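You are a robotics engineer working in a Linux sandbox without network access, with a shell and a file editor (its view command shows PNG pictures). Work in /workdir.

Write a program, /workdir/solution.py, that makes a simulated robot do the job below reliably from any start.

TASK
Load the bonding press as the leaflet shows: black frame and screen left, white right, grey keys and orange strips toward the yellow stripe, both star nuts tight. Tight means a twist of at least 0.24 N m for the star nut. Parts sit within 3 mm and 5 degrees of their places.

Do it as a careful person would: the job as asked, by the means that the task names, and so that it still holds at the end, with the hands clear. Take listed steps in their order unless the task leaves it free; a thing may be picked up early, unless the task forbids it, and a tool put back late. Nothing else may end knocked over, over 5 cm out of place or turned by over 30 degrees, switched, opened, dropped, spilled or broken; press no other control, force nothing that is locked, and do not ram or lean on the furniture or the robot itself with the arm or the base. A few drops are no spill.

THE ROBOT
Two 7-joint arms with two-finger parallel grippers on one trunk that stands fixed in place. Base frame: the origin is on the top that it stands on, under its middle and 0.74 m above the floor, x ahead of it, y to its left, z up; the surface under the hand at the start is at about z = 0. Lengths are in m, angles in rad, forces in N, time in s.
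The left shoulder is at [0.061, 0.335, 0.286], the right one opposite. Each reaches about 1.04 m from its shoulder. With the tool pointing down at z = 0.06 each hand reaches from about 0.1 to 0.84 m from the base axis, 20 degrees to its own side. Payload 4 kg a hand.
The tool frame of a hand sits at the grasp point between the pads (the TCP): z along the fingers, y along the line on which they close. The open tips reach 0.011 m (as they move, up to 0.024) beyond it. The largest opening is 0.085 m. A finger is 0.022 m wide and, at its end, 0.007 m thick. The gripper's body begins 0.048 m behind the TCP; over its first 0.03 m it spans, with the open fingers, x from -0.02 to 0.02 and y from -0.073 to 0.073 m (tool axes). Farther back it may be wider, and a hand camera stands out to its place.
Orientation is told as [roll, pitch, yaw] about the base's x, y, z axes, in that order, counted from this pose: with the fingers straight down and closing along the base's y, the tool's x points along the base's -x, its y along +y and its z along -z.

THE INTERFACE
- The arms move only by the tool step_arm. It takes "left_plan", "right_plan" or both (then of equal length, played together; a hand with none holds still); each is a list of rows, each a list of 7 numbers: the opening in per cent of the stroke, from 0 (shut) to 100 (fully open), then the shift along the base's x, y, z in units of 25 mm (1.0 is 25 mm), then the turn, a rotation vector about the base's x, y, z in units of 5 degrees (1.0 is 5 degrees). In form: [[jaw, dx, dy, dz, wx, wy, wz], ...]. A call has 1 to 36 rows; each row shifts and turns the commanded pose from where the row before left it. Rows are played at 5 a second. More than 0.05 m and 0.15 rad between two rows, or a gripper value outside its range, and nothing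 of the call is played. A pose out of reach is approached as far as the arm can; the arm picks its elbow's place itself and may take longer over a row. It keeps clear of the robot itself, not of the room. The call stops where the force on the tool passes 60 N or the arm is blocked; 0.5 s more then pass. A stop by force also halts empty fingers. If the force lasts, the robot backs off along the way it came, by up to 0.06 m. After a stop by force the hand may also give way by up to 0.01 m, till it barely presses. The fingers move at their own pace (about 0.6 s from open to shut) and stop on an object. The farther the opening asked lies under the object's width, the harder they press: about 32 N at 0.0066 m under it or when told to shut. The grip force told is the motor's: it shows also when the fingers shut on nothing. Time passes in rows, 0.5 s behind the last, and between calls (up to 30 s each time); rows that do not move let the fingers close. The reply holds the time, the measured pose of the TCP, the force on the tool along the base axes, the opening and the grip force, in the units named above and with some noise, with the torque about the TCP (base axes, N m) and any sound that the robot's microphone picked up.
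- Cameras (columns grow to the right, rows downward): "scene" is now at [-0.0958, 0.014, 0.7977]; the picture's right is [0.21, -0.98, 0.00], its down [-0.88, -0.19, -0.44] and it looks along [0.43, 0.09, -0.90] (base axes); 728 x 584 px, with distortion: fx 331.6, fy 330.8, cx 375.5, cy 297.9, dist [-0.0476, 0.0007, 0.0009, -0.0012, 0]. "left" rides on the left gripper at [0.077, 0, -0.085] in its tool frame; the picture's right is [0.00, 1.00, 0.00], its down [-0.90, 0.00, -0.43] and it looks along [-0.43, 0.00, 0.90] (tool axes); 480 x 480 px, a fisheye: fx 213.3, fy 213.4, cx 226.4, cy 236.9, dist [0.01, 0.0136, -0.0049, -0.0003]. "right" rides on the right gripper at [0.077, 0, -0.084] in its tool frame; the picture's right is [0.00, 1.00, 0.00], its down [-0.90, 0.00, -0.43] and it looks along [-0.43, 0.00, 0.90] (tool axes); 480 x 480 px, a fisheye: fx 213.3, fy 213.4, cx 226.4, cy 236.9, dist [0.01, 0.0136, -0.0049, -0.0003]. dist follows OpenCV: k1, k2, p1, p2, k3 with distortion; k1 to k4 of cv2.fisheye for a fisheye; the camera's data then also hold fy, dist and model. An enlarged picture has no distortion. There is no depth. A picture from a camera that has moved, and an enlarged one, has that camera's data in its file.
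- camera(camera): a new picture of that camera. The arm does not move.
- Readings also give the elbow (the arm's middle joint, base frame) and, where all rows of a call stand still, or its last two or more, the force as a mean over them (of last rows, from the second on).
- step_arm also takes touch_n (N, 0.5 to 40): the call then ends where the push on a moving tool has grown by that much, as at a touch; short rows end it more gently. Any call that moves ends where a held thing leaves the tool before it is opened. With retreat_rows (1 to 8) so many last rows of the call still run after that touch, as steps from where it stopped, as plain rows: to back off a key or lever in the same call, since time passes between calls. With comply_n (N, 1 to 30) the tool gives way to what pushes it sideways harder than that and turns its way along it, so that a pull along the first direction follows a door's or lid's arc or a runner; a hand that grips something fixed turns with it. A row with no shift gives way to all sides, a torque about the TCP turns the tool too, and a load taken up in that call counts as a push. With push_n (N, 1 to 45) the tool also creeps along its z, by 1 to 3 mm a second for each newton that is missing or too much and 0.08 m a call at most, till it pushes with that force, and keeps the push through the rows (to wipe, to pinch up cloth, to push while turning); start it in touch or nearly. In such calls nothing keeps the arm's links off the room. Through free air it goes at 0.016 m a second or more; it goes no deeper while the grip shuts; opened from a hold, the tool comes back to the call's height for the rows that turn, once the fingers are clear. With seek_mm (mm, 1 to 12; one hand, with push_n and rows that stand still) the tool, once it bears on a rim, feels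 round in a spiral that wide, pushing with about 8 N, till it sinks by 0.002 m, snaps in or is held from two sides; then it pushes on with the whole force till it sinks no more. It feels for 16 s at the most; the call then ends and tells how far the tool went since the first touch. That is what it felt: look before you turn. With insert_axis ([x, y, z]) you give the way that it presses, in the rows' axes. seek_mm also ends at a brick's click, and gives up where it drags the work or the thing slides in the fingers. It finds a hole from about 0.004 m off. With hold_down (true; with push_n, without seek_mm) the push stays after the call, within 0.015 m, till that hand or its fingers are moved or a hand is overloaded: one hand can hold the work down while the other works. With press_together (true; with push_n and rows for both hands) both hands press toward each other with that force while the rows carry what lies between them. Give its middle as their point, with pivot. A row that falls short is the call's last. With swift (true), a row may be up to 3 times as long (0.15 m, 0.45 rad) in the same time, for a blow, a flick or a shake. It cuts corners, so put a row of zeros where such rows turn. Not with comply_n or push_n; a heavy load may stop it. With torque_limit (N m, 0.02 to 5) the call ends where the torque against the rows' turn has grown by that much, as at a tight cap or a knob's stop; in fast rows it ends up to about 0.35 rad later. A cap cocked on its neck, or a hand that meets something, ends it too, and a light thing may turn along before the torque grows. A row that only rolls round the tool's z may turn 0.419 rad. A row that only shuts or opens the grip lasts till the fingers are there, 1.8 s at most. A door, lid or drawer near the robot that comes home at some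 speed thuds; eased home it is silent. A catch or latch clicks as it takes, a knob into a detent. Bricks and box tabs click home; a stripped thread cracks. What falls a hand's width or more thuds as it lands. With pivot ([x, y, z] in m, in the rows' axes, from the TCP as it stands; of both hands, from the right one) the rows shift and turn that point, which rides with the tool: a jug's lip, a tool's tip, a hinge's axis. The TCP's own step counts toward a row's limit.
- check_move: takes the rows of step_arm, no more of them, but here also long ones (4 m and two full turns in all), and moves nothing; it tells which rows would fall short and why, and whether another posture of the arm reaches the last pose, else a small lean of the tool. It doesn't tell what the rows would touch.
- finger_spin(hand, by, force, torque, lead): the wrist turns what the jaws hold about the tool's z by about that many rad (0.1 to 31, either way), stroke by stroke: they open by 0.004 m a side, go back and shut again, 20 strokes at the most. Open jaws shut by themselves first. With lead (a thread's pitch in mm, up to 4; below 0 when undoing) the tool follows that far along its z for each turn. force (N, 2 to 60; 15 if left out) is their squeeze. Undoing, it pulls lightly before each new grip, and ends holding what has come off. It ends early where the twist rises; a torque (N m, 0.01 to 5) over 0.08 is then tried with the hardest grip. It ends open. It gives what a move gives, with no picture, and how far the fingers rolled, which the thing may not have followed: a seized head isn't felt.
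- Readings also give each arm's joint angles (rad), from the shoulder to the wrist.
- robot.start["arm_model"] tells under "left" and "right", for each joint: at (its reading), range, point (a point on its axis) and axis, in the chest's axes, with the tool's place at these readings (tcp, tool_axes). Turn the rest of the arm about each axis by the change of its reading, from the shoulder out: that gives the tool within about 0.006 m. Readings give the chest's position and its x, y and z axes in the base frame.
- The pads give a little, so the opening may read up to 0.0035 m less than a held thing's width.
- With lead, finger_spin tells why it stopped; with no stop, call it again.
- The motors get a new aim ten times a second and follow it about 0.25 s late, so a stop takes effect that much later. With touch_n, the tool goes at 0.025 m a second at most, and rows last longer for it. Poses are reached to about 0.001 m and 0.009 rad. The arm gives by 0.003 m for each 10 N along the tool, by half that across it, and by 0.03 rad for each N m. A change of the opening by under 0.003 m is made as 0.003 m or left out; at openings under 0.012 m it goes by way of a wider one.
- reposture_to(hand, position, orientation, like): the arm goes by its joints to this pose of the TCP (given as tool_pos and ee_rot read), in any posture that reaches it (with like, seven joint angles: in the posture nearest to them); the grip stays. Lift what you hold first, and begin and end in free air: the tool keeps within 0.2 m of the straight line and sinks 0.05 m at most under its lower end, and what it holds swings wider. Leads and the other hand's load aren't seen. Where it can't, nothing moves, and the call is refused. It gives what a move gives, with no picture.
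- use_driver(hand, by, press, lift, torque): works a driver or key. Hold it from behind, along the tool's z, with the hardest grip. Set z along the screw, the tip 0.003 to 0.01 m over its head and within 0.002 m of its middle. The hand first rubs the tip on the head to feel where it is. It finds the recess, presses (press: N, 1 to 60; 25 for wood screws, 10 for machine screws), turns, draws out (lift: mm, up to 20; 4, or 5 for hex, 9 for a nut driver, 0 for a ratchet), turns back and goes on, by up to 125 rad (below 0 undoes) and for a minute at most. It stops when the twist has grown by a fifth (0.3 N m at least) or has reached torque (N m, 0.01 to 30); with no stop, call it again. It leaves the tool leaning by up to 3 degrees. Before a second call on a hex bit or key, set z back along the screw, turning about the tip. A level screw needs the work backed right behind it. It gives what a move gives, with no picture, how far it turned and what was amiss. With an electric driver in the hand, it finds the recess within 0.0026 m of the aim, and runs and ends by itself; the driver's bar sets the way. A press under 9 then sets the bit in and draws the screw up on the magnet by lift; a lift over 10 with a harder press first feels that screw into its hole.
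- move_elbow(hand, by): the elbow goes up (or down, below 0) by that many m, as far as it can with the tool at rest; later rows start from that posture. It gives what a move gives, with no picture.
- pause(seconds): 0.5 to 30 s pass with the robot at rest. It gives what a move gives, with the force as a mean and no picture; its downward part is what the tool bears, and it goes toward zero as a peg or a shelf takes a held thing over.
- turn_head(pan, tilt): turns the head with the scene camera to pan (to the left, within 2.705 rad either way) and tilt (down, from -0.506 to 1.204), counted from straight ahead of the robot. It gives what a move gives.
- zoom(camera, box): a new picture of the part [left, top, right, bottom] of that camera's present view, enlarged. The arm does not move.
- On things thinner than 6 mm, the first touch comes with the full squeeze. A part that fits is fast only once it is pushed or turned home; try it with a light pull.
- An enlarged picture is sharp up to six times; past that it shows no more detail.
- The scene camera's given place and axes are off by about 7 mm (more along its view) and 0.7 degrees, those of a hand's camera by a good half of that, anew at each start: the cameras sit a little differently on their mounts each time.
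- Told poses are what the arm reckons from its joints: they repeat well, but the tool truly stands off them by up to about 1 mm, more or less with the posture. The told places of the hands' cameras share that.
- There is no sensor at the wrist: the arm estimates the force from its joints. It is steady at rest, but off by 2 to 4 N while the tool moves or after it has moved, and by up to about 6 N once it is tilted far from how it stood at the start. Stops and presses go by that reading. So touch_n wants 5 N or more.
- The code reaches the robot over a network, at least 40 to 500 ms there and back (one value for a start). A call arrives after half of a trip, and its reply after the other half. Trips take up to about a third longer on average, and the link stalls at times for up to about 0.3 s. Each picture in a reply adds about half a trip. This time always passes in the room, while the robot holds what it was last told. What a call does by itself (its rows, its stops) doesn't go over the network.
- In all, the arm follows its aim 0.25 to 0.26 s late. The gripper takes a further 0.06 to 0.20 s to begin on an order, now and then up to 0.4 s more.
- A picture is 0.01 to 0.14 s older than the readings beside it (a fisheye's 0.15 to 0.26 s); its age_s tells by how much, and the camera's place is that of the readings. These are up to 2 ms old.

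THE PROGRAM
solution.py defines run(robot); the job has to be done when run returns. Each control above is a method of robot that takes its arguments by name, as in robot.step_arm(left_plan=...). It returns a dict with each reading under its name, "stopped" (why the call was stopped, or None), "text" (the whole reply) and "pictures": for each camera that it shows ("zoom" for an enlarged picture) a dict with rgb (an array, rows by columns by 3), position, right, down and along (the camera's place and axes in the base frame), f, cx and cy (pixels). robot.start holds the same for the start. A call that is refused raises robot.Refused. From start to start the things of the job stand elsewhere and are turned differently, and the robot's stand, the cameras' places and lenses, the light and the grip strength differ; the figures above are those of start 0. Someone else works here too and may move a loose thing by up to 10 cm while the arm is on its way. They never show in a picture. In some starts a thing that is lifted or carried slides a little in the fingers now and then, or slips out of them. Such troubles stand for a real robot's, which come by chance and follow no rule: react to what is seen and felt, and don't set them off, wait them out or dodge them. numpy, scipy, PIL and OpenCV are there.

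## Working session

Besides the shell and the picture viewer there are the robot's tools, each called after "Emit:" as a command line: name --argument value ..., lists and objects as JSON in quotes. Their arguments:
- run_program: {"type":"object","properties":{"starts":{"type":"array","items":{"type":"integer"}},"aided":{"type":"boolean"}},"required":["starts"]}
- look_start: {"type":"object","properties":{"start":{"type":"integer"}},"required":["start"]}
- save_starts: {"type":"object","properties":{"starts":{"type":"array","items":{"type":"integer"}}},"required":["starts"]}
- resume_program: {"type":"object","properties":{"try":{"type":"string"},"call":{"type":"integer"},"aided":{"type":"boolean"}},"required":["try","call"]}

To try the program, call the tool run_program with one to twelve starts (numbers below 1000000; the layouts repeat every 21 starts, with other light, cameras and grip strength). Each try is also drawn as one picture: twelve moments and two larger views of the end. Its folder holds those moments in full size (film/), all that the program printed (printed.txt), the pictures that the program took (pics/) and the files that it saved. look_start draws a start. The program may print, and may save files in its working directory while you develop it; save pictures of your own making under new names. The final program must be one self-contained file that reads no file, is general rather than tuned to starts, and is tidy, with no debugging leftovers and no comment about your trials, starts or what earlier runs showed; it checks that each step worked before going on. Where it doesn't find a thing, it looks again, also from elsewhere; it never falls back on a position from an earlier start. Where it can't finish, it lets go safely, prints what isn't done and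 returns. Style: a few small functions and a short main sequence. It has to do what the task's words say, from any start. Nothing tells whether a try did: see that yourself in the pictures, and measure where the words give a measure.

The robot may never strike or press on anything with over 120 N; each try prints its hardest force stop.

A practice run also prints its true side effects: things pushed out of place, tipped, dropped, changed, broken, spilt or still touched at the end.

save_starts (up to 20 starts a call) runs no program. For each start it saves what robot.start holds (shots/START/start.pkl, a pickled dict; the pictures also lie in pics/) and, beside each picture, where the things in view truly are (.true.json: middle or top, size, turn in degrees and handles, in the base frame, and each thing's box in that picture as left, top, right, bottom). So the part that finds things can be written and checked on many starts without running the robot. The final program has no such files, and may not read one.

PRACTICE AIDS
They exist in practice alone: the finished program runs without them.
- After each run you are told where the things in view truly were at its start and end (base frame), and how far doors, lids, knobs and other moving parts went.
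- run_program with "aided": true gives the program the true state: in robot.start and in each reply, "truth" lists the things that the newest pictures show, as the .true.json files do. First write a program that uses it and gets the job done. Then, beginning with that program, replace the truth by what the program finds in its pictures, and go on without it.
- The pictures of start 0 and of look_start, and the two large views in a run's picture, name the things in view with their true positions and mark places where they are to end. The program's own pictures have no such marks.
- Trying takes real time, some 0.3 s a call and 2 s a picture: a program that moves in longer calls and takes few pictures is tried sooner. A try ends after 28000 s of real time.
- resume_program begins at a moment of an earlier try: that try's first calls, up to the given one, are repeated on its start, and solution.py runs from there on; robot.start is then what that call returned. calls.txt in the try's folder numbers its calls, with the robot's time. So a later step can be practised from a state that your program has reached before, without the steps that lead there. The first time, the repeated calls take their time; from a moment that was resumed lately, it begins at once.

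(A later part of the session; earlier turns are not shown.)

```bash
cd /workdir && ls && wc -l src/*.py && cat build.sh && cat src/a_geom.py src/b_parts.py
```

```text
ba.py
ba1.py
ba2.py
base0.py
build.sh
core.py
dev.py
kin0.py
lg.py
meas0.py
meas1.py
mont.py
pics
rect.py
runs
shots
show.sh
solution.py
src
start0
t1.py
t2.py
t3.py
t4.py
tplan.py
tv.py
tv2.py
view
x_bar.py
x_probe.py
x_tight.py
x_tq.py
   56 src/a_geom.py
  110 src/b_parts.py
  159 src/c_vision.py
  171 src/d_arm.py
  542 src/e_job.py
 1038 total
#!/bin/bash
cd /workdir
python3 - "$@" <<'P'
import glob,sys
parts=[open(f).read().strip('\n') for f in sorted(glob.glob('src/[a-z]_*.py'))]
s='\n\n\n'.join(parts)+'\n'
open('core.py','w').write(s)
for extra in sys.argv[1:]:
    s+='\n\n'+open(extra).read()
open('solution.py','w').write(s)
P
"""Loads the bonding press in the leaflet's order: moulds, frames, screens, pads, blocks, bar, nuts.

Lengths are in mm and angles in degrees, except where the robot is spoken to. Poses are 4 x 4
matrices in the base frame. A part's origin is the middle of its underside and its x runs along
it, away from the keys or the orange strip; the press's x points away from the yellow stripe.
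"""
import itertools
from dataclasses import dataclass, field

import cv2
import numpy as np
from numpy.linalg import inv, norm
from scipy.optimize import least_squares
from scipy.spatial.transform import Rotation


# ---------------------------------------------------------------- poses

def pose(x=0, y=0, z=0, yaw=0, pitch=0, roll=0):
    T = np.eye(4)
    T[:3, :3] = Rotation.from_euler("xyz", [roll, pitch, yaw], degrees=True).as_matrix()
    T[:3, 3] = x, y, z
    return T


def unpose(T):
    """x, y, z, yaw, pitch, roll of a pose."""
    return np.r_[T[:3, 3], Rotation.from_matrix(T[:3, :3]).as_euler("xyz", degrees=True)[::-1]]


def apply(T, points):
    return np.asarray(points, float) @ T[:3, :3].T + T[:3, 3]


def raised(T, dz):
    return pose(z=dz) @ T


def wrap(angle, period=360):
    return (angle + period / 2) % period - period / 2


def apart(A, B):
    """Distance between two poses as seen from above."""
    return norm(A[:2, 3] - B[:2, 3])


def lean(T):
    return np.degrees(np.arccos(min(1, abs(T[2, 2]))))


def corners(box):
    return np.array(list(itertools.product(*np.reshape(box, (3, 2)))), float)


DOWN = pose(pitch=180)
# ---------------------------------------------------------------- the parts

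LIGHT, DARK, EITHER = (1 / 3, 1 / 3, 1 / 3), (-1 / 3, -1 / 3, -1 / 3), (0, 0, 0)
GREEN, RED, BLUE, AMBER = (-.75, .7, -.4), (1, -.5, -.5), (-.7, 0, .7), (.6, .1, -.7)
NOT_GREEN = (.5, -1, .5)


def side(a, b, z, tone, drop=0, step=4):
    """Samples of an edge that has the part on its left: rows of point, outward normal, height
    of the face below the edge, and the tone by which the inside differs from the outside."""
    a, b = np.array(a, float), np.array(b, float)
    n = max(2, round(norm(b - a) / step))
    dx, dy = (b - a) / norm(b - a)
    return [[*(a + (b - a) * (i + .5) / n), z, dy, -dx, 0, drop, *tone] for i in range(n)]


def rect(x0, x1, y0, y1, z, tone, drop=0, step=4, trim=1):
    ends = [((x0 + trim, y0), (x1 - trim, y0)), ((x1, y0 + trim), (x1, y1 - trim)),
            ((x1 - trim, y1), (x0 + trim, y1)), ((x0, y1 - trim), (x0, y0 + trim))]
    return [row for a, b in ends if np.dot(np.subtract(b, a), np.subtract(b, a)) > 1
            for row in side(a, b, z, tone, drop, step)]


def ring(x, y, r, z, tone, n=12, drop=0, lobe=0):
    a = (np.arange(n) + .5) * 2 * np.pi / n
    radius, slope = r + lobe * np.cos(6 * a), -6 * lobe * np.sin(6 * a)
    out = a - np.arctan2(slope, radius)
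    return [[x + q * np.cos(b), y + q * np.sin(b), z, np.cos(c), np.sin(c), 0, drop, *tone]
            for q, b, c in zip(radius, a, out)]


def fourfold(rows):
    """The rows together with their mirror images in x and y."""
    return [list(np.multiply(row, [sx, sy, 1, sx, sy, 1, 1, 1, 1, 1]))
            for sx in (1, -1) for sy in (1, -1) for row in rows]


def frame_edges(white):
    marks = DARK if white else LIGHT
    return (rect(-56.6, -44.4, -18.2, 18.2, 5, AMBER, step=2.5) + rect(-40.5, 40.5, -21.25, 21.25, 5, marks)
            + ring(50.5, 13.1, 5.5, 5, marks)
            + (rect(-61.9, 61.9, -29.35, 29.35, 6.4, LIGHT, 6.4, step=10, trim=8) if white else []))


def screen_edges(white):
    marks = DARK if white else LIGHT
    return ([row for y in (-16, 0, 16) for row in rect(-54.6, -48.55, y - 4.55, y + 4.55, 4.2, marks, step=2)]
            + side((56, -11), (56, 11), 4.2, marks, step=2) + side((54.55, 11), (54.55, -11), 4.2, marks, step=2)
            + rect(-43, 45, -25, 25, 4.2, DARK if white else EITHER, step=6 if white else 12)
            + rect(-60, 60, -27.5, 27.5, 4, LIGHT if white else EITHER, 4, step=8 if white else 16, trim=6))


@dataclass(eq=False)
class Kind:
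    """What the program knows about one kind of thing."""
    name: str
    edges: list
    boxes: list                 # its solid, as x0, x1, y0, y1, z0, z1
    turn: float = 360           # the smallest turn that leaves it looking the same
    coarse: float = 3           # size of the features by which it is spotted
    contrast: float = .15       # the least that its edges usually show
    store: float = 0            # height of its underside where it is kept
    width: float = 0            # across the place where it is gripped
    pinch: float = 8            # how far under that width the jaws are sent
    tips: float = 0             # height of the fingertips over its underside in the grip
    slide: float = 0            # how far from its middle it may be gripped
    seat: float = 0             # height of its underside in the press
    entry: float = 0            # how far over the seat it first meets the press
    hull: np.ndarray = field(init=False)

    def __post_init__(self):
        self.edges = np.array(self.edges, float)
        self.hull = np.vstack([corners(box) for box in self.boxes])


PLATE, POST, NEST = 16, 122.4, 52       # the press: height of its plate, y of its posts and of its moulds
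PRESS = Kind("press",
             rect(-83, -73, -130, 130, PLATE, AMBER, step=3) + rect(-85, 85, -140, 140, PLATE, EITHER, step=6)
             + fourfold(ring(60, 126, 4.5, PLATE, EITHER)),
             [(-85, 85, -140, 140, 0, PLATE)]
             + [(-r, r, y - r, y + r, 0, top) for y in (POST, -POST) for r, top in ((8, 57), (4, 87))])
MOULD = Kind("mould",
             fourfold(side((36, 28.1), (0, 28.1), 8.2, GREEN, 8.2) + side((70.1, 0), (70.1, 10), 8.2, GREEN, 8.2)
                      + side((69, 36.1), (41, 36.1), 27.6, GREEN, 27.6, 3) + side((70.1, 13), (70.1, 35), 27.6, GREEN, 27.6, 3)
                      + side((40.2, 35.5), (40.2, 32), 27.6, GREEN, 27.6))
             + ring(40.1, 0, 3.2, 8.2, NOT_GREEN) + ring(-40.1, 0, 3.2, 8.2, NOT_GREEN),
             [(-70, 70, -28, 28, 0, 8)]
             + [(*sorted((sx * x, sx * 70)), *sorted((sy * y, sy * 36)), 0, 27.5)
                for sx in (1, -1) for sy in (1, -1) for x, y in ((40.3, 30), (62.5, 12))],
             turn=180, coarse=4, contrast=.09, width=56, tips=2, slide=18, seat=PLATE, entry=6)
BLACK_FRAME, WHITE_FRAME = (
    Kind(name + " frame", frame_edges(name == "white"), [(-61.5, 61.5, -29, 29, 0, 5)], coarse=2, contrast=.18,
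         store=14, width=58, tips=-2, slide=18, seat=24, entry=20) for name in ("black", "white"))
BLACK_SCREEN, WHITE_SCREEN = (
    Kind(name + " screen", screen_edges(name == "white"), [(-60, 60, -27.5, 27.5, 0, 4)], coarse=1.5, contrast=.12,
         store=14, width=55, pinch=4, tips=0, slide=18, seat=29, entry=15) for name in ("black", "white"))
PAD = Kind("pad", rect(-61, 61, -28.5, 28.5, 5, RED, 5, step=3, trim=2), [(-61, 61, -28.5, 28.5, 0, 5)],
           turn=180, contrast=.25, store=14, width=57, pinch=4, tips=-.5, slide=18, seat=33, entry=11)
BLOCK = Kind("block", rect(-61, 61, -28.5, 28.5, 7, BLUE, 7, step=3, trim=2),
             [(-61, 61, -28.5, 28.5, 0, 7), (-20, 20, -12, 12, 7, 20)],
             turn=180, width=24, tips=9.5, seat=37.8, entry=6)
BAR = Kind("bar",
           rect(-137, 137, -12, 12, 12, EITHER, step=8) + rect(-137, 137, -12, 12, 12, DARK, 12, step=8)
           + ring(POST, 0, 5, 12, DARK, 20) + ring(-POST, 0, 5, 12, DARK, 20),
           [(-137, 137, -12, 12, 0, 12)], turn=180, contrast=.07, width=24, tips=3, seat=58, entry=29)
NUT = Kind("nut", ring(0, 0, 17, 18.9, DARK, 72, drop=10.7, lobe=2) + ring(0, 0, 4.3, 19.6, DARK, 20),
           [(-14, 14, -14, 14, 0, 19)], turn=60, contrast=.2, width=34, pinch=11, tips=7, seat=70, entry=17)
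PRESS_WITH_MOULDS = Kind("loaded press",
                         [*PRESS.edges, *(row + [0, y, PLATE, *[0] * 7] for y in (NEST, -NEST) for row in MOULD.edges)],
                         PRESS.boxes, contrast=.1)
```

```bash
cd /workdir && cat src/c_vision.py src/d_arm.py
```

```text
# ---------------------------------------------------------------- seeing

FLAT = (30, 30, .3, 15, .05, .05)       # leeway of a fit: x, y, z, yaw, pitch, roll
FREE = (10, 10, 10, 8, 8, 8)


class View:
    """A picture with its camera's pose and the solids that may stand in its way."""

    def __init__(self, picture, T=None, solids=()):
        self.lens, self.solids = picture, list(solids)
        self.rgb = cv2.GaussianBlur(picture["rgb"].astype(np.float32), (0, 0), .7)
        self.T = told_camera(picture) if T is None else T

    def project(self, points):
        p, c = self.lens, apply(inv(self.T), points)
        xy = c[:, :2] / np.maximum(c[:, 2:], 1)
        r = norm(xy, axis=1, keepdims=True) + 1e-9
        k = p.get("dist")
        if p.get("model") == "fisheye":
            t = np.arctan(r)
            xy = xy / r * t * np.polyval([*k[::-1], 1], np.minimum(t, 1.3) ** 2)
        elif k is not None:
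            swap = xy[:, ::-1] * xy
            xy = (xy * np.polyval([k[4], k[1], k[0], 1], np.minimum(r, 1.8) ** 2)
                  + 2 * swap * [k[2], k[3]] + (r ** 2 + 2 * xy ** 2) * [k[3], k[2]])
        return xy * [p["f"], p.get("fy", p["f"])] + [p["cx"], p["cy"]]

    def inside(self, uv, margin=4):
        h, w = self.rgb.shape[:2]
        ok = np.all((uv > margin) & (uv < [w - margin, h - margin]), axis=1)
        if self.lens.get("model") == "fisheye":
            ok &= norm(uv - [self.lens["cx"], self.lens["cy"]], axis=1) < .49 * w - margin
        return ok

    def hidden(self, points, solids=()):
        out = np.zeros(len(points), bool)
        for T, box in [*self.solids, *solids]:
            eye = apply(inv(T), self.T[:3, 3])
            ray = apply(inv(T), points) - eye + 1e-9
            t = (np.reshape(box, (3, 2)).T[:, None] - eye) / ray
            enter, leave = t.min(0).max(1), t.max(0).min(1)
            out |= (enter < leave) & (enter > 0) & (enter < .99)
        return out

    def sample(self, uv):
        uv = uv.astype(np.float32)
        return cv2.remap(self.rgb, uv[..., 0], uv[..., 1], cv2.INTER_LINEAR, borderMode=cv2.BORDER_REPLICATE)

    def plan(self, area, z, cell):
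        """The area (x0, x1, y0, y1) at height z as seen from above, and which cells are in sight."""
        x, y = np.meshgrid(np.arange(*area[:2], cell), np.arange(*area[2:], cell), indexing="ij")
        points = np.c_[x.ravel(), y.ravel(), np.full(x.size, z)]
        uv = self.project(points)
        return self.sample(uv.reshape(*x.shape, 2)), self.inside(uv).reshape(x.shape)


def told_camera(picture):
    T = np.eye(4)
    T[:3, :3] = Rotation.from_matrix(np.c_[picture["right"], picture["down"], picture["along"]]).as_matrix()
    T[:3, 3] = np.multiply(picture["position"], 1000)
    return T


def solid(kind, T):
    return [(T, box) for box in kind.boxes]


def find_edges(view, kind, T, reach):
    """Looks within reach of each edge sample in sight for the edge in the picture. Gives the
    samples, their directions and offsets in pixels, pixels per mm and the edges' strengths."""
    points, out, drop, tone = np.split(kind.edges, [3, 6, 7], axis=1)
    facing = np.sum((apply(inv(T), view.T[:3, 3]) - points) * out, axis=1, keepdims=True) > 0
    points = points - facing * drop * [0, 0, 1]
    uv = view.project(apply(T, points))
    ok = view.inside(uv) & ~view.hidden(apply(T, points + .5 * out + [0, 0, .3]), solid(kind, T))
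    if not ok.any():
        return None
    points, out, tone, uv = points[ok], out[ok], tone[ok], uv[ok]
    along = view.project(apply(T, points + .1 * np.cross([0, 0, 1], out))) - uv
    scale = norm(along, axis=1) * 10
    along /= norm(along, axis=1, keepdims=True)
    across = along[:, ::-1] * [1, -1]
    across *= np.sign(np.sum(across * (view.project(apply(T, points + .1 * out)) - uv), axis=1))[:, None]
    pitch = np.maximum(reach * scale, 2.5) / 10
    steps = np.arange(-12, 13) * pitch[:, None]
    profile = np.mean([view.sample((uv + s * along * np.minimum(scale, 4)[:, None])[:, None]
                                   + steps[..., None] * across[:, None]) for s in (-.6, -.3, 0, .3, .6)], axis=0)
    jump = (profile[:, :-2] - profile[:, 2:]) / (profile.mean((1, 2)) + 25)[:, None, None]
    signed = np.einsum("nsc,nc->ns", jump, tone)
    answer = np.where(tone.any(axis=1)[:, None], signed, norm(jump, axis=2) / 1.7)
    answer /= np.minimum(pitch, 1)[:, None]
    peak = (answer[:, 1:-1] >= answer[:, :-2]) & (answer[:, 1:-1] > answer[:, 2:])
    merit = np.sqrt(np.maximum(answer[:, 1:-1], 0)) * peak * np.exp(-(np.arange(-10, 11) / 12) ** 2)
    rows, best = np.arange(len(uv)), merit.argmax(1) + 1
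    a, b, c = (answer[rows, best + d] for d in (-1, 0, 1))
    offset = (best - 11 + np.clip((a - c) / (2 * np.minimum(a - 2 * b + c, -1e-9)), -1, 1)) * pitch
    return points, across, offset, scale, np.where(merit.max(1) > 0, b, 0)


def fit(views, kind, start, leeway=FLAT, reach=5):
    """Draws the pose onto the edges in the pictures. Gives it with the share of edges that match."""
    x, leeway = np.zeros(6), np.array(leeway, float)
    for reach in np.geomspace(reach, .6, 7):
        T = start @ pose(*x)
        nudged = [start @ pose(*(x + d)) for d in np.eye(6) * .01]
        found = []
        for view in views:
            edges = find_edges(view, kind, T, reach)
            if edges:
                points, across, offset, scale, strength = edges
                uv = view.project(apply(T, points))
                J = np.transpose([np.sum((view.project(apply(N, points)) - uv) * across, 1) * 100 for N in nudged])
                found.append(np.c_[J, offset, scale, strength])
        if sum(map(len, found)) < .15 * len(kind.edges):
            return start, 0
        J, (offset, scale, strength) = np.vstack(found)[:, :6], np.vstack(found)[:, 6:].T
        step = np.zeros(6)
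        for spread in (1, .6, .4, .3):
            miss = (offset - J @ step) / np.maximum(spread * reach * scale, .5)
            weight = strength ** 2 / (strength ** 2 + kind.contrast ** 2) / (1 + miss ** 2) ** 2
            step = np.linalg.solve((J.T * weight) @ J + np.diag(leeway ** -2.), (J.T * weight) @ offset - x / leeway ** 2)
        x += step
    match = (abs(offset - J @ step) < np.maximum(.8, .3 * scale)) * np.clip(2 * strength / kind.contrast - 1, 0, 1)
    return start @ pose(*x), match.sum() / max(len(match), .5 * len(kind.edges))


def spot(view, kind, area, z, count=4):
    """The likeliest poses of a thing that lies flat at height z within the area."""
    cell = min(kind.coarse, 2.5)
    reach = np.abs(kind.hull[:, :2]).max()
    pad = int(norm(kind.hull[:, :2], axis=1).max() / cell) + 3
    origin = np.array(area[::2]) - pad * cell
    wide = np.add(area, np.array([-1, 1, -1, 1]) * pad * cell)
    rgb, seen = view.plan(wide, z + np.median(kind.edges[:, 2] - kind.edges[:, 6] / 2), cell)
    level = cv2.GaussianBlur(np.log(rgb + 25), (0, 0), .8 * kind.coarse / cell)
    gx, gy = (g * seen[..., None] * kind.coarse / cell for g in np.gradient(level, axis=(0, 1)))
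    edges = kind.edges[kind.edges[:, 7:].any(axis=1)]
    edges = edges[np.linspace(0, len(edges) - 1, 70).astype(int)]
    answers, (h, w) = {}, np.subtract(seen.shape, 2 * pad)
    best, best_yaw = np.zeros((h, w), np.int16), np.zeros((h, w))
    for yaw in np.linspace(0, kind.turn, int(kind.turn * reach / 100 / kind.coarse), endpoint=False):
        turn, total = pose(yaw=yaw), np.zeros((h, w), np.int16)
        for (i, j, _), (nx, ny, _), tone in zip(np.rint(apply(turn, edges[:, :3]) / cell).astype(int) + pad,
                                                apply(turn, edges[:, 3:6]), edges[:, 7:]):
            key = (round(np.arctan2(ny, nx) * 8 / np.pi) % 16, *tone)
            if key not in answers:
                a = key[0] * np.pi / 8
                g = -(gx * np.float32(np.cos(a)) + gy * np.float32(np.sin(a))) @ tone.astype(np.float32)
                answers[key] = (100 * g / (abs(g) + .08)).astype(np.int16)
            total += answers[key][i:i + h, j:j + w]
        better = total > best
        best[better], best_yaw[better] = total[better], yaw
    poses = []
    for _ in range(count):
        i, j = np.unravel_index(best.argmax(), best.shape)
        poses.append(pose(*(origin + (np.array([i, j]) + pad) * cell), z, best_yaw[i, j]))
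        cv2.circle(best, (int(j), int(i)), int(20 / cell), 0, -1)
    return poses
# ---------------------------------------------------------------- an arm

STROKE, TRAVEL = 85.3, 135              # the largest opening; height of the tool on its ways
UPPER, FORE, HAND = 420.8, 314.3, 309.5


def tip_reach(opening):
    """How far the fingertips stand out past the tool's origin."""
    return 24.2 - .00272 * (opening - 16) ** 2


def hand_solid(T, opening):
    half, tip = opening / 2, tip_reach(opening)
    finger = [(-11, 11, half, half + 7.5, tip - 38, tip), (-9, 9, half, half + 14, tip - 44, tip - 8),
              (-20, 20, half - 8, half + 10, -80, tip - 43), (-14, 14, half, half + 33, tip - 75, tip - 43)]
    mirrored = [(x0, x1, -y1, -y0, z0, z1) for x0, x1, y0, y1, z0, z1 in finger]
    body = [(-20, 20, -70, 70, -100, tip - 75), (-64, 40, -38, 38, -140, -66), (-48, 48, -48, 48, -360, -140),
            (60, 102, -18, 18, -125, -87), (40, 88, -47, 47, -200, -135)]
    return [(T, box) for box in finger + mirrored + body]


def gap(these, those):
    """The least distance between two sets of boxes, below 0 where they overlap."""
    def widest(a, b):
        points = np.array([apply(T, corners(box)) for T, box in b])
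        local = np.array([apply(inv(T), points) for T, _ in a])
        limits = np.reshape([box for _, box in a], (-1, 1, 3, 2))
        return np.maximum(local.min(2) - limits[..., 1], limits[..., 0] - local.max(2)).max(2)
    return np.maximum(widest(these, those), widest(those, these).T).min()


class Arm:
    def __init__(self, robot, name):
        self.robot, self.name, self.sign = robot, name, 1 if name == "left" else -1
        start = robot.start
        points = np.array(start["arm_model"][name]["point"]) + start["chest position"]
        self.shoulder = np.r_[points[0, :2], points[1, 2]] * 1000
        self.aim, self.opening = None, STROKE
        self.take(start)
        self.mount = inv(self.T) @ told_camera(robot.camera(camera=name)["pictures"][name])

    def take(self, reply):
        """Notes a reply's readings. Tells whether the call ran to its end."""
        roll, pitch, yaw = np.degrees(reply[self.name + "_ee_rot"])
        self.T = pose(*np.multiply(reply[self.name + "_tool_pos"], 1000), yaw, pitch, roll) @ DOWN
        self.joints = np.array(reply[self.name + "_joint angles"])
        self.width = reply[self.name + "_grip_width"] * 1000
        self.squeeze = reply[self.name + "_gripper_force"]
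        self.reply = reply
        off = np.inf if self.aim is None else np.abs(unpose(inv(self.aim) @ self.T) / [.7, .7, .7, .45, .45, .45]).max()
        if off > 1:
            self.aim = self.T
        return not reply["stopped"]

    def wrist(self, T):
        return T[:3, 3] - HAND * T[:3, 2] - self.shoulder

    def posture(self, T):
        """Joint angles for a tool pose with the elbow up, and how freely the arm moves there (0 to 1)."""
        w = self.wrist(T)
        bearing = np.arctan2(w[1], w[0])
        elbow = np.arccos(np.clip((w @ w - UPPER ** 2 - FORE ** 2) / (2 * UPPER * FORE), -1, 1))
        lift = np.arctan2(norm(w[:2]), w[2]) - np.arctan2(FORE * np.sin(elbow), UPPER + FORE * np.cos(elbow))
        W = Rotation.from_euler("ZY", [bearing, lift + elbow]).as_matrix().T @ T[:3, :3] * [-1, -1, 1]
        twist = np.arctan(W[1, 2] / (W[0, 2] + 1e-9))
        W = Rotation.from_euler("z", -twist).as_matrix() @ W
        bend, roll = np.arctan2(W[0, 2], W[2, 2]), np.arctan2(W[1, 0], W[1, 1])
        s = self.sign
        room = min((2.5 - elbow) / .12, (elbow - .3) / .5, (2.92 - abs(roll)) / .4, (1.95 - abs(bend)) / .2,
                   (1.2 - abs(twist)) / .5, (2 - abs(bearing)) / .2, 1)
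        return np.array([-s * bearing, lift, 0, elbow, s * twist, bend, s * roll]), room

    def play(self, poses, **options):
        """Runs the tool through the poses, one row each."""
        for first in range(0, len(poses), 36):
            rows = []
            for T in poses[first:first + 36]:
                turn = Rotation.from_matrix(T[:3, :3] @ self.aim[:3, :3].T).as_rotvec(degrees=True)
                rows.append([100 * self.opening / STROKE, *(T - self.aim)[:3, 3] / 25, *turn / 5])
                self.aim = T
            if not self.take(self.robot.step_arm(**{self.name + "_plan": np.array(rows).tolist()}, **options)):
                return False
        return True

    def line(self, goal, step=20, **options):
        """A straight move. Tells whether it got there."""
        start = self.aim
        turn = Rotation.from_matrix(goal[:3, :3] @ start[:3, :3].T).as_rotvec()
        n = int(max(norm((goal - start)[:3, 3]) / step, norm(turn) / .1)) + 1
        poses = []
        for t in np.arange(1, n + 1) / n:
            T = start + t * (goal - start)
            T[:3, :3] = Rotation.from_rotvec(t * turn).as_matrix() @ start[:3, :3]
            poses.append(T)
        return self.play(poses, **options) and self.at(goal)

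    def at(self, goal):
        off = unpose(inv(goal) @ self.T)
        return norm(off[:3]) < 4 and norm(off[3:]) < 2

    def way(self, start, goal):
        """Poses along a line that skirts the shoulder, turning the way round that the wrist allows."""
        def split(T):
            axis = np.cross([0, 0, -1], T[:3, 2])
            tilt = axis * np.radians(lean(T)) / max(norm(axis), 1e-9)
            upright = Rotation.from_rotvec(-tilt).as_matrix() @ T[:3, :3]
            w = self.wrist(T)
            swivel = (np.arctan2(-upright[1, 0], -upright[0, 0]) - np.arctan2(w[1], w[0])) % (2 * np.pi)
            return np.r_[w[:2], T[2, 3], tilt, swivel]
        a, b = split(start), split(goal)
        nearest = min(250, norm(a[:2]), norm(b[:2]))
        poses = [start]
        for t in np.linspace(0, 1, 301)[1:]:
            x, y, z, *tilt, swivel = a + t * (b - a)
            T = pose(yaw=np.degrees(np.arctan2(y, x) + swivel)) @ DOWN
            T[:3, :3] = Rotation.from_rotvec(tilt).as_matrix() @ T[:3, :3]
            T[:2, 3] = np.multiply((x, y), max(1, nearest / np.hypot(x, y))) + self.shoulder[:2] + HAND * T[:2, 2]
            T[2, 3] = z
            step = inv(poses[-1]) @ T
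            if t == 1 or norm(step[:3, 3]) > 28 or Rotation.from_matrix(step[:3, :3]).magnitude() > .11:
                poses.append(T)
        return poses[1:]

    def reposture(self, T):
        self.aim = T
        try:
            self.take(self.robot.reposture_to(
                hand=self.name, position=(T[:3, 3] / 1000).tolist(), like=self.posture(T)[0].tolist(),
                orientation=np.radians(unpose(T @ DOWN)[:2:-1]).tolist()))
        except self.robot.Refused:
            self.aim = self.T

    def travel(self, goal, height=TRAVEL):
        """Up, across and down to the goal. Tells whether it got there."""
        if self.aim[2, 3] < height - 1 and not self.line(raised(self.aim, height - self.aim[2, 3])):
            return False
        over = raised(goal, max(0, height - goal[2, 3]))
        if not self.play(self.way(self.aim, over)):
            return False
        if not self.at(over) or np.abs(self.joints - self.posture(over)[0]).max() > .6:
            self.reposture(over)
        return self.at(over) and (over[2, 3] == goal[2, 3] or self.line(goal))

    def jaws(self, opening):
        self.opening = float(np.clip(opening, 0, STROKE))
        self.play([self.aim] * 3)

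    def holds(self, kind):
        return self.squeeze > 4 and -5.5 < self.width - kind.width < 4.5

    def view(self, solids=(), zoom=None):
        """The hand camera's picture, or its enlargement around the points given as zoom."""
        self.take(self.robot.pause(seconds=.5))
        if zoom is None:
            picture = self.robot.camera(camera=self.name)["pictures"][self.name]
        else:
            picture = enlarge(self.robot, self.name, View(self.robot.start["pictures"][self.name], self.T @ self.mount), zoom)
        return View(picture, self.T @ self.mount, [*solids, *hand_solid(self.T, self.width)])


def enlarge(robot, camera, whole, points):
    uv, size = whole.project(points), np.array(whole.rgb.shape[1::-1])
    half = np.clip(np.max(np.ptp(uv, axis=0) / size) * .54, 1 / 12, .45) * size
    middle = np.clip((uv.min(0) + uv.max(0)) / 2, half, size - half)
    return robot.zoom(camera=camera, box=[int(v) for v in (*(middle - half), *(middle + half))])["pictures"]["zoom"]


def surround(kind, T, margin):
    """The corners of a thing's outline, widened by the margin."""
    low, high = kind.hull.min(0) - [margin, margin, 0], kind.hull.max(0) + [margin, margin, 0]
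    return apply(T, corners(np.c_[low, high]))
```

```bash
cd /workdir && sed -n 1,290p src/e_job.py
```

```text
# ---------------------------------------------------------------- the bench

BENCH = (20, 520, -780, 780)            # where parts may lie
CARTONS = (252, 460, -700, 700, 0, 106) # room left for what stands behind the press
LEAFLET = (0, 200, -240, 240, 0, 300)
REST = (-66, 66, -46, 46, 0, 8)         # the piece of a ribbed rest that lies under a part


class GiveUp(Exception):
    pass


@dataclass(eq=False)
class Part:
    kind: Kind
    T: np.ndarray
    side: int = None            # once it sits in the press: 1 left, -1 right, 0 across
    offset: np.ndarray = None   # and its pose in the press's frame


@dataclass
class Plan:
    cost: float
    arm: Arm = None
    grip: np.ndarray = None     # the tool's pose in the part's frame
    place: np.ndarray = None    # where the part goes, in the press's frame
    drag: bool = False          # whether it is slid there under the fingertips


class Bench:
    """The two arms and what they have seen."""

    def __init__(self, robot):
        self.robot, self.arms = robot, [Arm(robot, "left"), Arm(robot, "right")]
        self.press, self.parts, self.vacant, self.rests = pose(260), [], [], []
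        self.fixed = [(pose(x, y, 0, yaw), (-47, 47, -19, 19, 0, top)) for yaw in (0, 45, 90, 135)
                      for x, y, top in [(0, 0, 800), *((*arm.shoulder[:2], 340) for arm in self.arms)]]

    def loose(self, kind):
        return [part for part in self.parts if part.kind is kind and part.side is None]

    def seated(self, *kinds):
        return [part for part in self.parts if part.kind in kinds and part.side is not None]

    def solids(self, but=None):
        return [box for part in self.parts if part is not but for box in solid(part.kind, part.T)]

    def obstacles(self, but):
        return [*self.solids(but), *solid(PRESS, self.press), *self.rests, (self.press, CARTONS)]

    def park(self, arm):
        rest = pose(320, self.press[1, 3] + arm.sign * 490, 250, 180) @ DOWN
        return arm.at(rest) or arm.travel(rest, 180)

    def use(self, arm):
        """Parks the other arm, or both."""
        for other in self.arms:
            if other is not arm and not (self.park(other) or self.park(other)):
                raise GiveUp(f"the {other.name} arm can't get out of the way")


# ---------------------------------------------------------------- finding things

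def level(T, z=None):
    x, y, height, yaw, _, _ = unpose(T)
    return pose(x, y, height if z is None else z, yaw)


def settle(view, kind, T, rise=1.5):
    """Fits a thing that most likely lies level, but may be tilted."""
    flat = fit([view], kind, level(T), (10, 10, rise, 8, .15, .15))
    tilted = fit([view], kind, T, (10, 10, 5, 8, 6, 6)) if flat[1] < .85 else flat
    return tilted if tilted[1] > flat[1] + .15 else flat


def detect(bench, arm, kind, area=BENCH, heights=None, wide=None, want=2):
    """Loose things of a kind in the picture of a hand's camera, or of the head's if arm is None.
    Each one that is spotted is confirmed in an enlargement."""
    robot = bench.robot
    wide = wide or (arm.view() if arm else View(robot.camera(camera="scene")["pictures"]["scene"]))
    rise = 3 if arm else 10
    taken = [part.T for part in bench.seated(kind)]
    guesses = [fit([wide], kind, T, (30, 30, rise, 15, .3, .3))
               for z in heights or [kind.store] for T in spot(wide, kind, area, z, 5)]
    found = []
    for T, match in sorted(guesses, key=lambda guess: -guess[1])[:want + len(taken) + 3]:
        if match < .3 or len(found) == want or any(apart(T, other) < 25 for other in taken + found):
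            continue
        points = surround(kind, T, 12)
        T, match = settle(arm.view(zoom=points) if arm else View(enlarge(robot, "scene", wide, points)), kind, T, rise)
        if match > .6 and all(apart(T, other) > 25 for other in taken + found):
            found.append(T)
    return found


def find_press(bench):
    for pan in (0, .4, -.4):
        bench.robot.turn_head(pan=pan, tilt=1.1)
        for T in detect(bench, None, PRESS, (150, 420, -400, 400), want=1):
            return level(T, 0)
    raise GiveUp("the press wasn't found")


def calibrate(bench, arm):
    """Finds the press and the camera's true seat on the hand from three sides."""
    bench.use(arm)
    sights, middle = [], bench.press[:3, 3]
    bearing = np.degrees(np.arctan2(*(middle - arm.shoulder)[1::-1]))
    for swivel in (90, 180, 270, 135, 225):
        if len(sights) == 3 or not arm.travel(pose(*middle[:2], 190, bearing + swivel) @ pose(x=15) @ DOWN):
            continue
        view = arm.view(zoom=surround(PRESS, bench.press, 10))
        near = np.repeat(middle[:2], 2) + [-40, 40, -40, 40]
        T, match = max((fit([view], PRESS, T, FREE) for T in spot(view, PRESS, near, 0, 2)), key=lambda f: f[1])
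        if match > .6:
            sights.append((view, arm.T, view.project(apply(T, PRESS.edges[::8, :3]))))
    if len(sights) < 3:
        raise GiveUp(f"the {arm.name} camera doesn't show the press")

    def misses(x):
        points = apply(bench.press @ pose(*x[6:8], 0, x[8]), PRESS.edges[::8, :3])
        for view, tool, _ in sights:
            view.T = tool @ arm.mount @ pose(*x[:6])
        return np.concatenate([(view.project(points) - uv).ravel() for view, _, uv in sights] + [x[:3] / 4, x[3:6] / .4])

    x = least_squares(misses, np.zeros(9)).x
    arm.mount, bench.press = arm.mount @ pose(*x[:6]), bench.press @ pose(*x[6:8], 0, x[8])


def note(bench, kind, poses):
    """Enters the parts that aren't known yet, and gives them."""
    new = [Part(kind, T) for T in poses if all(apart(part.T, T) > 30 for part in bench.parts if part.kind is kind)]
    bench.parts += new
    return new


def lookouts(bench):
    """Moves the hands to places from which they see the bench; the head looks last."""
    for x, aside, swivel in ((300, 250, 180), (320, 490, 180), (330, 0, 180), (250, 520, 100), (380, 300, 260)):
        for arm in bench.arms:
            bench.use(arm)
            y = bench.press[1, 3] + arm.sign * aside
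            bearing = np.degrees(np.arctan2(y - arm.shoulder[1], x - arm.shoulder[0]))
            if arm.travel(pose(x, y, 230, bearing + swivel) @ DOWN):
                yield arm
    bench.use(None)
    yield None


def survey(bench, needed):
    """Looks around until as many things of each kind are known as the list holds."""
    for arm in lookouts(bench):
        wide = arm.view() if arm else None
        for kind in dict.fromkeys(needed):
            if len(bench.loose(kind)) < needed.count(kind):
                note(bench, kind, detect(bench, arm, kind, wide=wide, want=needed.count(kind)))
        if len(bench.parts) >= len(needed):
            return


def search(bench, kind, arm=None):
    """Looks again for a part that has left its place: around the given hand first, then from elsewhere."""
    def places():
        if arm and arm.travel(raised(arm.aim, 210 - arm.aim[2, 3])):
            yield arm, np.repeat(arm.T[:2, 3], 2) + [-170, 170, -170, 170]
        for other in lookouts(bench):
            yield other, BENCH
    for eye, area in places():
        for part in note(bench, kind, detect(bench, eye, kind, area, (0, 14, 30, 45))):
            return part
    raise GiveUp(f"the {kind.name} wasn't found")


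# ---------------------------------------------------------------- choosing a grip

DETOUR = 20                             # what it costs to set a part down on the way


def grips(kind, T, upright):
    """The tool's poses in the frame of a part that lies at T, with their costs, the plainest first."""
    height, found = max(kind.tips, .3 - T[2, 3]), []
    for yaw, tilt, shift in itertools.product(range(0, 360, min(kind.turn, 180)), range(-55, 56, 5), (0, -1, 1)):
        if not (upright and tilt or shift and not kind.slide):
            tips = pose(yaw=yaw) @ pose(shift * kind.slide, 0, height + 11 * np.sin(np.radians(abs(tilt))), 0, tilt)
            found.append((abs(tilt) * (.8 if kind.store else .4) + 6 * abs(shift),
                          tips @ pose(z=tip_reach(kind.width)) @ DOWN))
    return sorted(found, key=lambda grip: grip[0])


def stance_cost(bench, arm, T, opening, solids):
    """What speaks against working at this tool pose; infinite where the arm can't."""
    room = min(arm.posture(T)[1], arm.posture(raised(T, TRAVEL - T[2, 3]))[1])
    across = arm.sign * (bench.press[1, 3] - T[1, 3])
    if room < 0 or across > 290:
        return np.inf
    hand = hand_solid(T, opening)
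    forearm = norm(arm.shoulder[:2] + np.outer(np.linspace(0, 1, 20), arm.wrist(T)[:2]), axis=1).min()
    body = min(gap(hand, bench.fixed), forearm - 90)
    if body < 10:
        return np.inf
    things = gap(hand, solids)
    leaflet = gap(hand, [(bench.press @ pose(185, pitch=27), LEAFLET)])
    return (12 * (1 - room) + max(across, 0) / 40 + max(40 - body, 0) / 2
            + 3 * max(1.5 - things, 0) + 20 * (things < 0) + max(-leaflet, 0) / 2)


def choose(bench, part, start, end, failed=(), limit=np.inf):
    """The best arm and grip with which to take the part from start to end, if they cost less than the limit."""
    kind, solids, best = part.kind, bench.obstacles(but=part), Plan(limit)
    for (cost, grip), arm in itertools.product(grips(kind, start, kind is NUT and end[2, 3] > PLATE), bench.arms):
        if cost >= best.cost:
            break
        cost += stance_cost(bench, arm, start @ grip, kind.width + 10, solids)
        cost += sum(4 + 8 * np.allclose(plan.grip[:3, 1], grip[:3, 1]) for plan in failed if plan.arm is arm)
        for T in [end @ pose(yaw=turn) for turn in range(0, 360, kind.turn) if cost < best.cost]:
            swing = abs(arm.posture(T @ grip)[0][6] - arm.posture(start @ grip)[0][6])
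            total = cost + swing + stance_cost(bench, arm, T @ grip, kind.width + 6, solids)
            if total < best.cost:
                best = Plan(total, arm, grip, inv(bench.press) @ T)
    return best


def choose_drag(bench, part, T, limit):
    """The best arm and touch with which to slide the part to T, if they cost less than the limit."""
    solids, best = bench.obstacles(but=part), Plan(limit)
    top = max(z1 for x0, x1, y0, y1, _, z1 in part.kind.boxes if x0 < 0 < x1 and y0 < 0 < y1)
    for tilt, yaw, arm in itertools.product((0, 20, -20), range(0, 360, 30), bench.arms):
        touch = pose(0, 0, top + 11 * np.sin(np.radians(abs(tilt))), yaw, tilt) @ pose(z=tip_reach(0)) @ DOWN
        cost = abs(tilt) * .4
        for end in (part.T, T):
            cost += stance_cost(bench, arm, end @ touch, 0, solids) / 2 if cost < best.cost else 0
        if cost < best.cost:
            best = Plan(cost, arm, touch, inv(bench.press) @ T, drag=True)
    return best


def route(bench, part, place, failed):
    """The next leg of a part's way: to its place, or to a spot where it can be gripped better."""
    kind, solids, seat = part.kind, bench.obstacles(but=part), bench.press @ place
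    best = choose(bench, part, part.T, seat, failed)
    least = best.cost
    spots = [seat @ pose(yaw=180)] if kind in FRAMES else []
    spots += [T for T in bench.vacant if gap(solid(kind, T), solids) > 20]
    spots = [(T, False) for T in spots if apart(T, part.T) > 30]
    if kind is not NUT and part.T[2, 3] < 5:
        shifted = [pose(yaw=yaw) @ pose(25, yaw=-yaw) @ part.T for yaw in range(0, 360, 45)]
        spots += [(T, True) for T in shifted if gap(solid(kind, T), solids) > 8]
    for T, drag in spots:
        onward = choose(bench, part, T, seat, (), least - DETOUR)
        if onward.arm:
            limit = least - DETOUR - onward.cost
            leg = choose_drag(bench, part, T, limit) if drag else choose(bench, part, part.T, T, failed, limit)
            if leg.arm:
                best, least = leg, DETOUR + leg.cost + onward.cost
    if not best.arm:
        raise GiveUp(f"no arm reaches the {kind.name}")
    return best


# ---------------------------------------------------------------- taking and setting down

def first_good(fitter, T, shifts):
    """Fits from the expected pose and, while that doesn't match, from the shifted ones."""
    best = fitter(T)
    for shift in shifts:
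        if best[1] > .65:
            break
        other = fitter(T @ pose(*shift))
        best = other if other[1] > best[1] + .08 else best
    return best


def look_at(bench, arm, part):
    """Measures a part where it should be. Gives the picture, or None if the part isn't there."""
    kind = part.kind
    walls = [box for mould in bench.seated(MOULD) for box in solid(MOULD, mould.T)[1:]]
    view = arm.view(walls, None if kind is BAR else surround(kind, part.T, 20))
    shifts = [(x, y, 0, yaw) for x, y, yaw in itertools.product((0, 7, -7), (0, 7, -7), (0, 8, -8))][1:]
    T, match = first_good(lambda T: settle(view, kind, T), part.T, shifts)
    if match < .5:
        return None
    part.T = T
    return view


def approach(bench, part, plan):
    """Brings the fingertips just over the part. Gives "there", "missed", or "moved" or "gone"
    if the part wasn't where expected."""
    arm, kind, expected = plan.arm, part.kind, part.T
    bench.use(arm)
```

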